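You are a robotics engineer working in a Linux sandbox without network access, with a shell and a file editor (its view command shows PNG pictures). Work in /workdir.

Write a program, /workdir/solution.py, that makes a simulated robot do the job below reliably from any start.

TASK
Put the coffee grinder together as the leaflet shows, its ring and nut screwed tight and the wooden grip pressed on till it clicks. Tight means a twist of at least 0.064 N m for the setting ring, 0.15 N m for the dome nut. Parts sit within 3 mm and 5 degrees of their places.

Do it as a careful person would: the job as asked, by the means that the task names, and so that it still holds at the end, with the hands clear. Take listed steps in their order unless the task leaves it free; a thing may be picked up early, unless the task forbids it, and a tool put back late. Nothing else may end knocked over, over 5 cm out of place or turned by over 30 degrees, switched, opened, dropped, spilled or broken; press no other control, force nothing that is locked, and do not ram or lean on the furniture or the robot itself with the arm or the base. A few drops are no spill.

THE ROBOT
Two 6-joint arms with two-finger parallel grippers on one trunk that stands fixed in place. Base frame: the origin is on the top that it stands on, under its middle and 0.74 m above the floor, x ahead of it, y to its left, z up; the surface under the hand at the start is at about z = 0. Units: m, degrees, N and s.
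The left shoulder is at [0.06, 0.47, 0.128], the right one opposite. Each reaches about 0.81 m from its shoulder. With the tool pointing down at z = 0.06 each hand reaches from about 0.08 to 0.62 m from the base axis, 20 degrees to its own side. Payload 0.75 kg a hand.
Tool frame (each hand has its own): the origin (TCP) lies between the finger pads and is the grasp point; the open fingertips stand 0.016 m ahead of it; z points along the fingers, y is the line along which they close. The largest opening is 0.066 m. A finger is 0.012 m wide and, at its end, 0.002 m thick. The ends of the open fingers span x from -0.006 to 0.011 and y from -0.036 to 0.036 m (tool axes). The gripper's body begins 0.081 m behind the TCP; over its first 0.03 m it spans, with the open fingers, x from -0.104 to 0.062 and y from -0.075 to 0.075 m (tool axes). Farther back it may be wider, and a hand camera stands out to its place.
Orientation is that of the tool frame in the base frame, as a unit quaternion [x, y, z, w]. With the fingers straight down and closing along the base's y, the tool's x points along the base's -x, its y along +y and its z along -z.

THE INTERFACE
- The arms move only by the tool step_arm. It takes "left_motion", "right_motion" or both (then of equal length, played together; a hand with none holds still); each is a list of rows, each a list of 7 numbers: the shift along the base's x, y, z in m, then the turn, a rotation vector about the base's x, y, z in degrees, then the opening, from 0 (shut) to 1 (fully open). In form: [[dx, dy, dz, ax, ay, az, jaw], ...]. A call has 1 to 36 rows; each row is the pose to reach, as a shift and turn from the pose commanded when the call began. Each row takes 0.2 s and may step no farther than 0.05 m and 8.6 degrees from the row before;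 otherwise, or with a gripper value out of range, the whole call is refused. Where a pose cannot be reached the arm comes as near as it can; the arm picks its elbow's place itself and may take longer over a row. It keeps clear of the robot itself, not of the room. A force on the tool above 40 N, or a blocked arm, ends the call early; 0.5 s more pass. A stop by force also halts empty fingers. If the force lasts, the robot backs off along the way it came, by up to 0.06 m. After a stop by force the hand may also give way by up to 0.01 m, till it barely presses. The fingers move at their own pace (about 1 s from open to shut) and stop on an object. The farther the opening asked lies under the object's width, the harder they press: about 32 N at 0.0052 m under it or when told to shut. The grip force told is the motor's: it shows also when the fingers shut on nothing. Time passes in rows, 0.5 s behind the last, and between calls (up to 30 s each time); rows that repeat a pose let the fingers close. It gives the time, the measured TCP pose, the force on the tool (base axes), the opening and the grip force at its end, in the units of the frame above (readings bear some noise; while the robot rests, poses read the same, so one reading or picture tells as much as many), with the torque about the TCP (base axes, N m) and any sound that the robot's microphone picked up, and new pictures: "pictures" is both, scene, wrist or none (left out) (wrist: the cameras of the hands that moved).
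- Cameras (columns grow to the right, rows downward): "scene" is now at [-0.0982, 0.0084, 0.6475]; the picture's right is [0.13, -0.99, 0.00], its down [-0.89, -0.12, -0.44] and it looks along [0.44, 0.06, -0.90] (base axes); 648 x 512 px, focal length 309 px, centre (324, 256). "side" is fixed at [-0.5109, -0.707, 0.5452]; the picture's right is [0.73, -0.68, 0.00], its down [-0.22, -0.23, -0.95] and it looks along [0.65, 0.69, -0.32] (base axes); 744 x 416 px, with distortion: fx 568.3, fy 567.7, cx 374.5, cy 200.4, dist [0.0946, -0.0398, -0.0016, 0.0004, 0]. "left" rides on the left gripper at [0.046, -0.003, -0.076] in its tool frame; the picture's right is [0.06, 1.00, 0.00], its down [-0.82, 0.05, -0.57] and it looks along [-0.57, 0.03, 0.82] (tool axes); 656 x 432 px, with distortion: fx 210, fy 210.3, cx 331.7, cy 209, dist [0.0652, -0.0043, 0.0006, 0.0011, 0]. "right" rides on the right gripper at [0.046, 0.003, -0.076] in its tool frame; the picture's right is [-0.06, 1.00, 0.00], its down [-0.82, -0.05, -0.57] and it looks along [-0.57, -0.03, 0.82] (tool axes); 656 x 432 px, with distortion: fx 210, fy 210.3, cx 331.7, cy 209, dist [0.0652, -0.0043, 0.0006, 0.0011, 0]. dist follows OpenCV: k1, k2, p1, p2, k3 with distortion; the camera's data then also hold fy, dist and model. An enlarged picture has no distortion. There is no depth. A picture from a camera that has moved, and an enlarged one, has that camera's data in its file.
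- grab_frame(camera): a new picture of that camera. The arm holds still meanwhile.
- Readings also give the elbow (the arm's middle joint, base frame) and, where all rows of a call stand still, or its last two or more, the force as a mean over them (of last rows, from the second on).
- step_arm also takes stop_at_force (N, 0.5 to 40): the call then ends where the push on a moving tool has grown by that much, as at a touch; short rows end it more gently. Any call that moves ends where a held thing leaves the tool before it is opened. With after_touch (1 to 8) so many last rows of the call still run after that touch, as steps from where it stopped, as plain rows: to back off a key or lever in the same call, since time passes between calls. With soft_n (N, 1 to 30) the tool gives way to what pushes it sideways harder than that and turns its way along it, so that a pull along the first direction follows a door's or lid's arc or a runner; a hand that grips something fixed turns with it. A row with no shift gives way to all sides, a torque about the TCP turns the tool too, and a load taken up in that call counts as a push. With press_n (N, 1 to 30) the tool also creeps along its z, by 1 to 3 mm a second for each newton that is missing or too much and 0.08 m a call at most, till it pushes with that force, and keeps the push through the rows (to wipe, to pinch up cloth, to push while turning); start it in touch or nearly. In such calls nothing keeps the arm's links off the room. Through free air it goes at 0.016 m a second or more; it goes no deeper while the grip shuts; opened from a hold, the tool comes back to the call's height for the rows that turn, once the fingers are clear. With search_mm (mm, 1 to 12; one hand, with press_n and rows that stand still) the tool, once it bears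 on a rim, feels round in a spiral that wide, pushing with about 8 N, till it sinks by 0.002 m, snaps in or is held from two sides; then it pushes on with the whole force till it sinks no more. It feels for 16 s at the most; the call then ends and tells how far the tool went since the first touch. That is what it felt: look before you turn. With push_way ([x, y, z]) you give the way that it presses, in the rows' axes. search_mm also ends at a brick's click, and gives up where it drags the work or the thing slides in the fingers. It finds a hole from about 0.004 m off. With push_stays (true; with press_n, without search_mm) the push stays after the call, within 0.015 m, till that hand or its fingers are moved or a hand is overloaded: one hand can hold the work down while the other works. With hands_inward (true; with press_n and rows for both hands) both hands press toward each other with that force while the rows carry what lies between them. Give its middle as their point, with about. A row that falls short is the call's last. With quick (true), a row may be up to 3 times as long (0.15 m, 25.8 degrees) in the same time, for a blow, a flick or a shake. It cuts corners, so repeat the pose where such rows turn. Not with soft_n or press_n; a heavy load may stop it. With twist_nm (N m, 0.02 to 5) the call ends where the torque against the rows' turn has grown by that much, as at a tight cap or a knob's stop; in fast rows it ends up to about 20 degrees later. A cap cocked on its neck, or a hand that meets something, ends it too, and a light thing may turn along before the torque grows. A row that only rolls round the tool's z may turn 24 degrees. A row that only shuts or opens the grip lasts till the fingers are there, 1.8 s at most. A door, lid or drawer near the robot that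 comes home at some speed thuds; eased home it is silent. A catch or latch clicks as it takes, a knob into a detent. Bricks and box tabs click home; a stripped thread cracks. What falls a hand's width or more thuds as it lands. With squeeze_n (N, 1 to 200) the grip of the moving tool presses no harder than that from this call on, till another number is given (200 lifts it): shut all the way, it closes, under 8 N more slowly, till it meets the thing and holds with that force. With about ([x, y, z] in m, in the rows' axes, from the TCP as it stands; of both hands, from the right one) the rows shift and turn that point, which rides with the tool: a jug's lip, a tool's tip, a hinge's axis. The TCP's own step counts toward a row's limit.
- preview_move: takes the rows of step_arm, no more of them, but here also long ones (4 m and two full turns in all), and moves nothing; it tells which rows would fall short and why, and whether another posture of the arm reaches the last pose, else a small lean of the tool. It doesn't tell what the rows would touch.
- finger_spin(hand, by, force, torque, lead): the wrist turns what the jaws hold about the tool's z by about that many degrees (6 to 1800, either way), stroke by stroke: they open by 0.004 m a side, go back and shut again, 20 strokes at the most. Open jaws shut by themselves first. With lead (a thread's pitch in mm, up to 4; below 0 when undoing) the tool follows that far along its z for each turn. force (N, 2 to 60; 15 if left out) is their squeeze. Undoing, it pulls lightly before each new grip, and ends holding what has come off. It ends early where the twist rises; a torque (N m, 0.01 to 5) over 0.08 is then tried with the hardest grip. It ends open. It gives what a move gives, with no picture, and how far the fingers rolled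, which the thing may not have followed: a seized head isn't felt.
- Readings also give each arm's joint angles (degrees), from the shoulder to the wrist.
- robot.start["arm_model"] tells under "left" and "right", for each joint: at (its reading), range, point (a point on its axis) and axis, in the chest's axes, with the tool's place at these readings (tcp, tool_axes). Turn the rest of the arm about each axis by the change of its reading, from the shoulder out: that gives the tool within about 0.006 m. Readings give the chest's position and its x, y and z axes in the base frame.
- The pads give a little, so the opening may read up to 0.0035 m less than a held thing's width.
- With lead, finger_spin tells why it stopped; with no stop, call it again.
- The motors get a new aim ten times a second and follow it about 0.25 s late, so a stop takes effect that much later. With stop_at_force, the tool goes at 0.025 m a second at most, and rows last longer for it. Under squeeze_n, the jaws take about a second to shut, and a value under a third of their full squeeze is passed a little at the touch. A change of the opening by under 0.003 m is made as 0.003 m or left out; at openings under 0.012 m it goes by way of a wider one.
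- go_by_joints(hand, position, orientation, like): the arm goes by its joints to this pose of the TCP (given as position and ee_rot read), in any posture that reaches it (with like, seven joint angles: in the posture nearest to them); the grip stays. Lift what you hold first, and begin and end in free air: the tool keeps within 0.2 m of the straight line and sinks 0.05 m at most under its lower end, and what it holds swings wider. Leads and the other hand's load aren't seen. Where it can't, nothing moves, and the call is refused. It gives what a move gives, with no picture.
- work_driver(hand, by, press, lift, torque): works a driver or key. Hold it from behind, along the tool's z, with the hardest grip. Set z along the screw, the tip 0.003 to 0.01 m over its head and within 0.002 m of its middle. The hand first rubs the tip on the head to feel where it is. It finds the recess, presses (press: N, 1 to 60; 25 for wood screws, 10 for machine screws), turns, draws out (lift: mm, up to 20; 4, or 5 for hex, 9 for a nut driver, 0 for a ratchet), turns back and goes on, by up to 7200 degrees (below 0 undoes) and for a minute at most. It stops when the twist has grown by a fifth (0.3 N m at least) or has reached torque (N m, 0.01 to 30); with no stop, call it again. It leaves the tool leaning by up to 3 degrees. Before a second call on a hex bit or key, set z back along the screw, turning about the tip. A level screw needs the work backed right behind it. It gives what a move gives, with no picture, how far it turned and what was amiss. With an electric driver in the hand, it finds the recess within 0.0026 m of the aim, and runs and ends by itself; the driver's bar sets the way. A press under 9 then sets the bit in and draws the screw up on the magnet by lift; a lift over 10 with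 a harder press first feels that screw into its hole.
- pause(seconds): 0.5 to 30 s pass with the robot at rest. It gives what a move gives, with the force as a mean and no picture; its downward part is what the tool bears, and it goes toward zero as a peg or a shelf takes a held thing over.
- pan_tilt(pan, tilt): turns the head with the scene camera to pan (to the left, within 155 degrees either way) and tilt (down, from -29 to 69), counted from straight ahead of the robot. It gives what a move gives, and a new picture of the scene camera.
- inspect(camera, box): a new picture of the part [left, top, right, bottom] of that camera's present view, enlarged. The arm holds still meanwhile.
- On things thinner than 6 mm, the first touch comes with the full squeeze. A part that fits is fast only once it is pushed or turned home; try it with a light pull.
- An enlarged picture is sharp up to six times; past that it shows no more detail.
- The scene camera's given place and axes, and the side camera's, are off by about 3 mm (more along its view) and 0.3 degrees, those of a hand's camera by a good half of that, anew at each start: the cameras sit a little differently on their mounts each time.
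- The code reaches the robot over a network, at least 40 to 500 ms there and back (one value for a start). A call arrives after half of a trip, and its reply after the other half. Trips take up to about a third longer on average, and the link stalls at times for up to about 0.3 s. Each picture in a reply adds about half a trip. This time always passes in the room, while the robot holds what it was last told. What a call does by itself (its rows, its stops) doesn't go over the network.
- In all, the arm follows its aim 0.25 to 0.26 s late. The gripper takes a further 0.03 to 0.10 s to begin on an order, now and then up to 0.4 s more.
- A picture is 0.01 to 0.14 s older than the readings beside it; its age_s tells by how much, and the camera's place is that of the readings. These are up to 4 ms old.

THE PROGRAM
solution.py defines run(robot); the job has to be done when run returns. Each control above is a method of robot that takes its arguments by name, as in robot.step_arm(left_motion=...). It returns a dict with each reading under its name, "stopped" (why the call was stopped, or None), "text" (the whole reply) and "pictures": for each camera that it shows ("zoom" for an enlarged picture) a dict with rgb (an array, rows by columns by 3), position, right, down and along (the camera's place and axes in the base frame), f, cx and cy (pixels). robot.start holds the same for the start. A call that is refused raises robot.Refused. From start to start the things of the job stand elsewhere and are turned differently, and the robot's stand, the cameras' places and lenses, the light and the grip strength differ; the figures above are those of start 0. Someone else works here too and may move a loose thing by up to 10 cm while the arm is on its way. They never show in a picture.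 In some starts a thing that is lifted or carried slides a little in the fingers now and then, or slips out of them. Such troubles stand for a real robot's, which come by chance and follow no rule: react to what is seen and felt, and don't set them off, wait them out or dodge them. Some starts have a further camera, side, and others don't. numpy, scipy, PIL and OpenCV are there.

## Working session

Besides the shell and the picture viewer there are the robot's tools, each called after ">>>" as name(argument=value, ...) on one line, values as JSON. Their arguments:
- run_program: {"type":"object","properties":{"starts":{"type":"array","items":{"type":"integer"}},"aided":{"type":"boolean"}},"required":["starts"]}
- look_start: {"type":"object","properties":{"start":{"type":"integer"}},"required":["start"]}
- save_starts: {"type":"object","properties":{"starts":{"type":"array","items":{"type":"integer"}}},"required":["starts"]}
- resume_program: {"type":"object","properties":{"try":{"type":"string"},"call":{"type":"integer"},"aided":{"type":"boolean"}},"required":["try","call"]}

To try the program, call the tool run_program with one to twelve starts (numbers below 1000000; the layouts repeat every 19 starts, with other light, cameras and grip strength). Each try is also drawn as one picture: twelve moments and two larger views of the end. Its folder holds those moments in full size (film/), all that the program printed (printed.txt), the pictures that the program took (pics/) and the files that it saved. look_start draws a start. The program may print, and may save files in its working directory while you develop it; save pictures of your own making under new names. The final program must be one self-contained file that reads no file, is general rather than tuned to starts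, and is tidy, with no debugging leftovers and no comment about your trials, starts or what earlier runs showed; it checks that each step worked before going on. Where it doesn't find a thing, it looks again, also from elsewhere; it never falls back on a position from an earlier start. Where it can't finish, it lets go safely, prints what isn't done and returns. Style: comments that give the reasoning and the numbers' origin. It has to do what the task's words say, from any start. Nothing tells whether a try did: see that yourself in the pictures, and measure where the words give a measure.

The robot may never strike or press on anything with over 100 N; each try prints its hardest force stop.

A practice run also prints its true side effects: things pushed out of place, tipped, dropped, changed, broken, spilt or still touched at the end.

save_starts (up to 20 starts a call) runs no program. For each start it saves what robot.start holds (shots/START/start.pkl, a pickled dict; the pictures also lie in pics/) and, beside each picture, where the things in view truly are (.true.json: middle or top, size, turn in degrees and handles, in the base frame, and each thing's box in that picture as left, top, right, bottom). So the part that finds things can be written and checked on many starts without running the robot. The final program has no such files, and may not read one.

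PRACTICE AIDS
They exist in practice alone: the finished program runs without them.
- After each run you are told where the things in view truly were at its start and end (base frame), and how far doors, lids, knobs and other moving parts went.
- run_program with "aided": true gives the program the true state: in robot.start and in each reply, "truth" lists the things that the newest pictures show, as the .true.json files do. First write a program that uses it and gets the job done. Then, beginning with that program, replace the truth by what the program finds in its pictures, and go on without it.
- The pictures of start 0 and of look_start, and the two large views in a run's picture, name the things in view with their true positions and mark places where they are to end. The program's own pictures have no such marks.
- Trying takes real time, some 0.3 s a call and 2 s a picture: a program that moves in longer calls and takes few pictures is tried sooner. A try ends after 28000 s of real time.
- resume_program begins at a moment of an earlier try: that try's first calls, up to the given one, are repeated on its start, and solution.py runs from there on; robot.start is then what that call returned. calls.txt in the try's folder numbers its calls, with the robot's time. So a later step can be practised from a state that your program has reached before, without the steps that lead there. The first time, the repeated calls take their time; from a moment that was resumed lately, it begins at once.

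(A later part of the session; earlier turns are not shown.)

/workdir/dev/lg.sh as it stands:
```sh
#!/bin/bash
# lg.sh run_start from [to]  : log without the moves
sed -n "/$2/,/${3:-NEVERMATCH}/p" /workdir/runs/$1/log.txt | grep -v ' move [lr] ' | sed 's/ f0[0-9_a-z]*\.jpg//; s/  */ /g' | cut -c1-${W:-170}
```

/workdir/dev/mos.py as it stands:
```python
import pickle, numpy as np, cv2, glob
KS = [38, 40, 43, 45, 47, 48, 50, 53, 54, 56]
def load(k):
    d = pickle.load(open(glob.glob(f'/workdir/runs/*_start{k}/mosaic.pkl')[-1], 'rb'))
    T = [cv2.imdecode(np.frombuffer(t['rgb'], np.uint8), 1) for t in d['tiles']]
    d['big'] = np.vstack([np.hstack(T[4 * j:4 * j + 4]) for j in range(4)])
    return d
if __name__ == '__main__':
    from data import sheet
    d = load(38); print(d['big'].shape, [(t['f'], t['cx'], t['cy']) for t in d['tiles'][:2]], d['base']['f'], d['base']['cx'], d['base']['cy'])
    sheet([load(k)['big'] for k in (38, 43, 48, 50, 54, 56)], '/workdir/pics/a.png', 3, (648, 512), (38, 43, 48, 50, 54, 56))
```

View /workdir/pics/a.png

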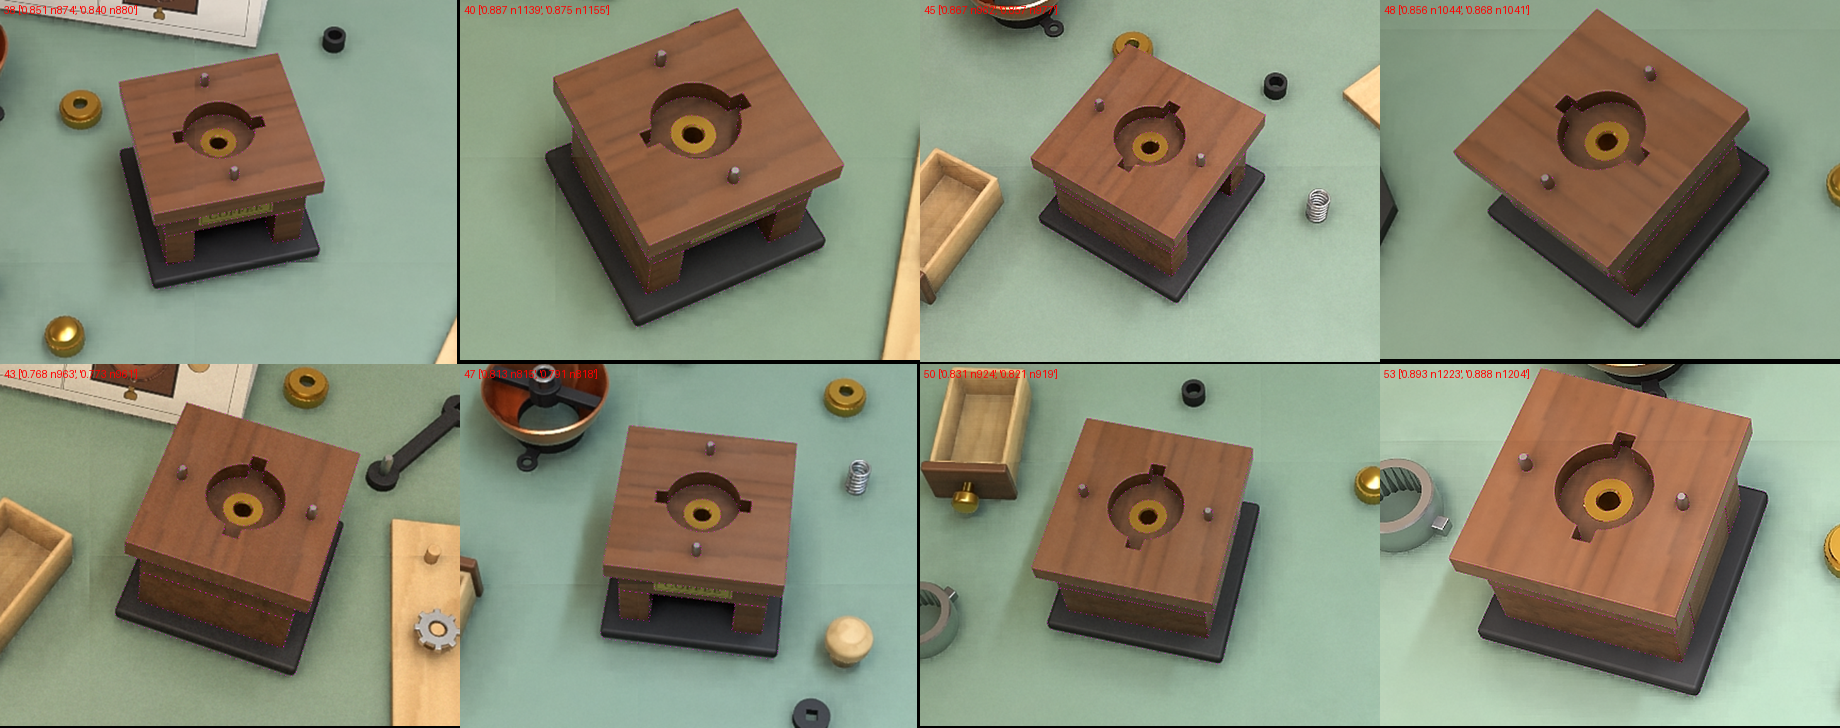

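```bash
cd /workdir/dev; python3 - <<'E'
import mos
for k in (50,53,54): print(mos.load(k)['truth']['crank'])
E
W=190 ./lg.sh 024_start14 '===== drawer in' '===== ring burr' | cut -c1-150 | tail -60; grep -n "move" /workdir/runs/024_start14/log.txt | sed -n 60,85p | cut -c1-150
```

```text
{'name': 'crank', 'centre': [0.228, -0.183, 0.029], 'size': [0.108, 0.024, 0.025], 'yaw': 159.0, 'tilt': 18, 'foot_top_z': [0.0, 0.058], 'at': 23}
{'name': 'crank', 'centre': [0.132, -0.065, 0.02], 'size': [0.108, 0.024, 0.025], 'yaw': 144.0, 'tilt': 8, 'foot_top_z': [0.0, 0.039], 'at': 22}
{'name': 'crank', 'centre': [0.332, -0.229, 0.017], 'size': [0.108, 0.024, 0.025], 'yaw': 88.0, 'tilt': 7, 'foot_top_z': [-0.001, 0.034], 'at': 23}
[41|79] -- plan_work_place
[41|79] plan [177. 96. 0.] yaw 118 -> [215. 90. 0.] yaw 118 set() left hand
[41|79] -- drag_body left hand
[41|79] -- close_on left hand grinder body
[41|79] grasp lean 0 facing -62
[43|84] fit left grinder body 0.96 chi 1 sd 0.4 d [0.2 0. 0.4] [-0.1 0. 0. ]
[45|86] fit left grinder body 0.94 chi 1 sd 0.3 d [0. 0.1 0.3] [-0. 0. 0.]
[48|91] grinder body: believed [176.7 95.7 0. ] yaw 118.4 lean 0.0 | true(48) [177. 96. 0.] yaw 118.0 tilt 0 top 0.098
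[50|93] fit left grinder body 0.91 chi 2 sd 4.0 d [1.3 0.3 0.2] [-0.6 0.2 0.6]
[55|100] fit left grinder body 0.96 chi 0 sd 4.0 d [0.7 0.9 0.6] [ 0. 0.1 -0.2]
[55|100] grinder body: believed [212.6 87. -0. ] yaw 119.1 lean 0.0 | true(55) [212. 87. 0.] yaw 119.0 tilt 0 top 0.098
[55|100] -- plan_work_place
[55|100] plan [213. 87. -0.] yaw 119 -> [213. 87. -0.] yaw 119 set() None
[55|100] -- close_on left hand grounds drawer
[55|100] grasp lean -15 facing 82
[58|109] fit left grounds drawer 0.78 chi 4 sd 0.9 d [-0.8 1.1 -0.1] [ 0.1 -0. -0.2]
[60|112] fit left grounds drawer 0.70 chi 2 sd 0.3 d [ 0.3 -0. -0.1] [ 0. -0.1 0. ]
[63|117] grounds drawer: believed [361.2 220.4 0.2] yaw 172.0 lean 0.1 | true(63) [361. 220. 0.] yaw 172.0 tilt 0 top 0.041
[65|119] fit left grounds drawer 0.76 chi 0 sd 1.7 d [ 0. -0.6 -0.2] [ 0.7 -0.1 -0.1]
[67|123] fit left grounds drawer 0.77 chi 0 sd 1.3 d [-0.2 -0. -0. ] [-0.1 -0.5 -0.1]
[68|123] fit left grinder body 0.91 chi 2 sd 0.4 d [ 0.4 -0.4 -0.1] [-0. 0.1 0. ]
[70|126] fit left grounds drawer 0.77 chi 0 sd 1.3 d [-0.1 -0. -0.1] [ 0.2 -0.2 -0.1]
[78|138] fit scene grinder body 0.88 chi 0 sd 1.5 d [ 0.2 -0.1 0.3] [ 0. -0. 0.]
[79|138] fit left grounds drawer 0.75 chi 0 sd 1.3 d [-0.1 -0. -0.1] [ 0.1 -0.1 -0.1]
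[84|146] fit scene grinder body 0.88 chi 0 sd 1.4 d [-0. -0. 0.1] [ 0. -0. 0.]
[85|146] fit left grounds drawer 0.74 chi 0 sd 1.3 d [-0. -0.3 -0.2] [ 0.5 -0.1 -0. ]
[94|159] fit scene grinder body 0.87 chi 0 sd 1.4 d [ 0. -0. 0.] [ 0. -0. 0.]
[95|159] fit left grounds drawer 0.73 chi 0 sd 1.3 d [ 0. -0.5 -0.3] [1.1 0. 0.1]
[100|167] fit scene grinder body 0.87 chi 0 sd 1.4 d [-0. 0. 0.] [ 0. -0. -0.]
[101|167] fit left grounds drawer 0.71 chi 0 sd 1.3 d [-0. -0.4 -0.3] [ 0.9 -0. -0.1]
[107|176] fit scene grinder body 0.87 chi 0 sd 1.4 d [ 0. -0. 0.] [ 0. -0. -0.]
[108|176] fit left grounds drawer 0.73 chi 0 sd 1.3 d [-0. -0.2 -0.1] [0.6 0. 0. ]
[116|189] fit scene grinder body 0.87 chi 0 sd 1.4 d [0. 0. 0.] [ 0. -0. 0.]
[116|189] -- free_hands
[116|189] -- set_down left hand
[119|197] fit left grounds drawer 0.70 chi 8 sd 1.3 d [-0.2 3.3 1.4] [-7. -0.4 -0.3]
[120|199] -- lower left hand
[124|206] lowered to -0.4
[127|210] fit left grounds drawer 0.76 chi 1 sd 0.8 d [-0.1 0.3 -0.3] [ 0.1 -0. -0.2]
[129|216] -- plan_work_place
[129|216] plan [212. 87. -0.] yaw 119 -> [212. 87. -0.] yaw 119 set() None
[129|216] -- close_on left hand grounds drawer
[129|216] grasp lean -15 facing -33
[131|222] fit left grounds drawer 0.73 chi 0 sd 0.3 d [ 0. -0. -0.2] [ 0. -0.1 -0. ]
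[133|224] fit left grounds drawer 0.73 chi 3 sd 0.3 d [-0.3 -0.2 -0.2] [ 0. -0. -0.]
[136|230] grounds drawer: believed [101.1 239.4 0.1] yaw 57.2 lean 0.2 | true(136) [101. 240. 0.] yaw 57.0 tilt 0 top 0.04
[138|232] fit left grounds drawer 0.76 chi 0 sd 1.7 d [-0.2 -0.2 -0.1] [ 0.5 -0.4 -0.2]
[140|238] fit left grounds drawer 0.78 chi 0 sd 1.3 d [-0.1 0. 0. ] [ 0. -0.2 -0. ]
[141|238] fit left grinder body 0.85 chi 0 sd 0.4 d [ 0.1 -0.1 -0. ] [-0. 0. -0.]
[143|241] fit left grounds drawer 0.77 chi 0 sd 1.3 d [ 0. -0. -0.] [0.1 0. 0. ]
[149|250] fit scene grinder body 0.86 chi 0 sd 1.4 d [ 0. -0. 0.] [0. 0. 0.]
[150|250] fit left grounds drawer 0.75 chi 0 sd 1.3 d [-0. -0.4 -0.3] [ 0.9 -0.1 -0. ]
[157|260] fit scene grinder body 0.87 chi 0 sd 1.4 d [-0. 0. 0.] [0. 0. 0.]
[158|260] fit left grounds drawer 0.75 chi 0 sd 1.3 d [-0. -0.4 -0.2] [ 0.8 -0.1 0. ]
[172|285] -- shut_drawer left hand
[183|303] fit left grinder body 0.84 chi 0 sd 2.0 d [ 0.2 -0.4 -0.1] [-0. 0. -0.]
[184|303] fit left grounds drawer 0.62 chi 3 sd 0.8 d [0.4 1.2 0.5] [-0.4 -0.1 -0.1]
[184|303] grounds drawer: believed [228.8 96.5 11.9] yaw 119.2 lean 0.4 | true(184) [228. 96. 12.] yaw 119.0 tilt 0 top 0.052
[184|303] checkpoint 03 real 419
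[184|303] ===== ring burr in
116:[103|171]   move l n=1 at [310.5 140.8  41.3] miss [0.  0.1 0.4] [ 0.1 -0.   0.1] F [-2.0, 2.3, -1.4] w 53.3
117:[104|173]   move l n=2 at [306.6 138.4  41.3] miss [1.2 0.7 0.4] [-0.1 -0.2  0.2] F [0.1, 1.4, -1.9] w 53.3
118:[105|175]   move l n=2 at [306.1 138.6  40.8] miss [ 5.9  3.8 -0.1] [-0.  -0.3  0.7] F [4.8, 1.9, 3.1] w 53.3
119:[106|176]   move l n=2 at [311.3 142.2  42.1] miss [-0.6 -0.  -1.8] [0.1 0.3 0.2] F [-1.7, 1.4, -1.3] w 53.3
122:[109|179]   move l n=1 at [311.1 140.1  41.2] miss [ 0.9 -1.   0.2] [-0.3 -0.   0.3] F [2.4, -2.2, 0.3] w 53.3
123:[110|180]   move l n=1 at [310.9 140.4  41.1] miss [ 0.7 -0.8  0.1] [-0.2  0.   0.2] F [-0.9, 1.1, -0.4] w 53.3
124:[111|182]   move l n=1 at [310.6 140.7  41. ] miss [ 0.4 -0.5  0. ] [-0.2  0.   0.1] F [1.1, -1.9, 0.9] w 53.3
125:[112|184]   move l n=1 at [310.1 141.1  41.2] miss [-0.1 -0.1  0.3] [ 0.1  0.1 -0. ] F [-0.7, -0.5, -1.1] w 53.3
126:[113|186]   move l n=1 at [306.4 138.6  41.1] miss [1.4 0.3 0.1] [ 0.  -0.   0.1] F [1.2, -0.4, 0.6] w 53.3
127:[114|187]   move l n=2 at [305.7 138.8  41.4] miss [5.8 3.4 0.6] [ 0.2 -0.6  0.8] F [6.2, 0.7, 0.5] w 53.3
128:[115|189]   move l n=2 at [311.6 142.4  43. ] miss [-0.2  0.1 -0.9] [0.3 0.3 0.1] F [0.8, 1.3, -1.0] w 53.3
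132:[118|197]   move l n=23 at [101.2 237.2  58.2] miss [-0.9 -1.4 -0.4] [0.1 0.3 0.2] F [0.5, -2.7, -1.3] w 53.3
134:[120|199]   move l n=2 at [102.  237.7  38.4] miss [-0.1 -0.9  2. ] [-0.2 -0.2  0.1] F [-0.6, -0.8, -0.4] w 53.3
136:[121|201]   move l n=2 at [102.7 238.2  32.8] miss [ 0.6 -0.5  0.4] [-0.1 -0.2  0. ] F [0.6, -1.5, -1.3] w 53.3
137:[122|203]   move l n=2 at [103.  238.5  29.1] miss [ 0.9 -0.1  2.3] [-0.5 -0.  -0. ] F [1.0, 2.0, 6.8] w 53.3
138:[123|204]   move l n=1 at [103.  238.3  28.9] miss [ 0.9 -0.3  3.5] [-0.5 -0.2 -0.3] F [0.7, 1.2, 9.6] w 53.3
139:[124|206]   move l n=2 at [103.1 238.2  28.1] miss [ 1.  -0.3  5.7] [-0.7 -0.3 -0.2] F [0.9, 2.1, 15.9] w 53.3
141:[126|210]   move l n=3 at [103.1 239.1  64.8] miss [-0.   1.1 -0.5] [-0.1 -0.1 -0. ] F [-0.2, -0.2, -1.8] w 63.4
143:[128|216]   move l n=18 at [231.7 677.2 279.9] miss [-1.9  0.3  1.9] [ 0.1 -0.1  0.1] F [0.1, -0.5, 0.1] w 63.4
148:[130|222]   move l n=18 at [102.4 238.6  70.7] miss [-0.5  0.3  0.2] [-0.1 -0.2  0. ] F [0.0, -1.9, 0.4] w 66.0
150:[132|224]   move l n=2 at [102.9 237.8  48.8] miss [-0.  -0.5  0.2] [-0.   0.1  0. ] F [0.3, -1.8, 0.5] w 66.0
152:[134|227]   move l n=2 at [103.4 238.1  31.1] miss [ 0.6 -0.2 -0.1] [ 0.  -0.3 -0.1] F [0.8, -2.3, 1.4] w 66.0
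153:[135|228]   move l n=1 at [102.8 238.2  29.6] miss [ 0.  -0.1  0.4] [ 0.   0.1 -0.3] F [0.8, -1.5, -0.2] w 66.0
155:[137|232]   move l n=4 at [102.7 239.3  61.6] miss [-0.1  0.9  0. ] [-0.1 -0.1 -0.1] F [0.4, 0.0, -0.2] w 53.3
157:[139|238]   move l n=18 at [320.7 148.5  69.6] miss [-1.   0.8 -2.1] [ 0.2  0.3 -0.1] F [-2.3, 1.4, -1.2] w 53.3
160:[142|241]   move l n=3 at [310.8 143.4  48.9] miss [ 0.5  2.1 -0.8] [ 0.   0.2 -0.1] F [0.1, 0.2, -1.3] w 53.3
```

```bash
cd /workdir/dev; cat y3.py | head -70; grep -rh "heard" /workdir/runs/0*/log.txt | sed 's/^\[[0-9|]*\]//' | cut -c1-200 | sort | uniq -c | sort -rn | head; grep -rh ">>" /workdir/runs/02*/log.txt | sed 's/^\[[0-9|]*\]//; s/[0-9.]\+/N/g' | cut -c1-260 | sort | uniq -c | sort -rn | head -20
```

```text
def main(robot):
    cell = Cell(robot); DEV['cell'] = cell
    make_way(cell)
    r = cell.call('pan_tilt', pan=14, tilt=58); out = {'base': r['pictures']['scene'], 'readings': {k: v for k, v in r.items() if k not in ('pictures', 'truth')}, 'tiles': []}
    for j in range(4):
        for i in range(4):
            z = cell.call('inspect', camera='scene', box=[162 * i, 128 * j, 162 * i + 162, 128 * j + 128])['pictures']['zoom']
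            z['rgb'] = cv2.imencode('.png', z['rgb'])[1].tobytes(); out['tiles'].append(z)
    out['truth'] = DEV['truth']; out['start'] = {k: v for k, v in robot.start.items() if k != 'truth'}
    pickle.dump(out, open('mosaic.pkl', 'wb'))
    print('ok')
run = guarded(main)
      2    >> step_arm None heard: snap
     63    >> step_arm None stops so far: N
     12    >> step_arm stopped in row N (left hand): the torque grew by the amount asked; the commanded pose is now the measured one 
      6    >> step_arm None left hand out of reach, approached as far as the arm can: row N (row N: the arm would meet the robot's body; short by N m and N degrees)
      2    >> step_arm stopped in row N (right hand): the torque grew by the amount asked; the commanded pose is now the measured one stops so far: N | stopped in row N (right hand): the torque grew by the amount asked; the commanded pose is now the measured one
      2    >> step_arm stopped in row N (right hand): the torque grew by the amount asked; the commanded pose is now the measured one stopped in row N (right hand): the torque grew by the amount asked; the commanded pose is now the measured one
      2    >> step_arm None heard: snap
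      1    >> step_arm stopped in row N (right hand): the held thing left the tool; the commanded pose is now the measured one stops so far: N | stopped in row N (right hand): the held thing left the tool; the commanded pose is now the measured one
      1    >> step_arm stopped in row N (right hand): the arm was blocked (hand on the other arm); the commanded pose is now the measured one stops so far: N | stopped in row N (right hand): the arm was blocked (hand on the other arm); the commanded pose is now the me
      1    >> step_arm stopped in row N (left hand): the held thing left the tool; the commanded pose is now the measured one stopped in row N (left hand): the held thing left the tool; the commanded pose is now the measured one
```

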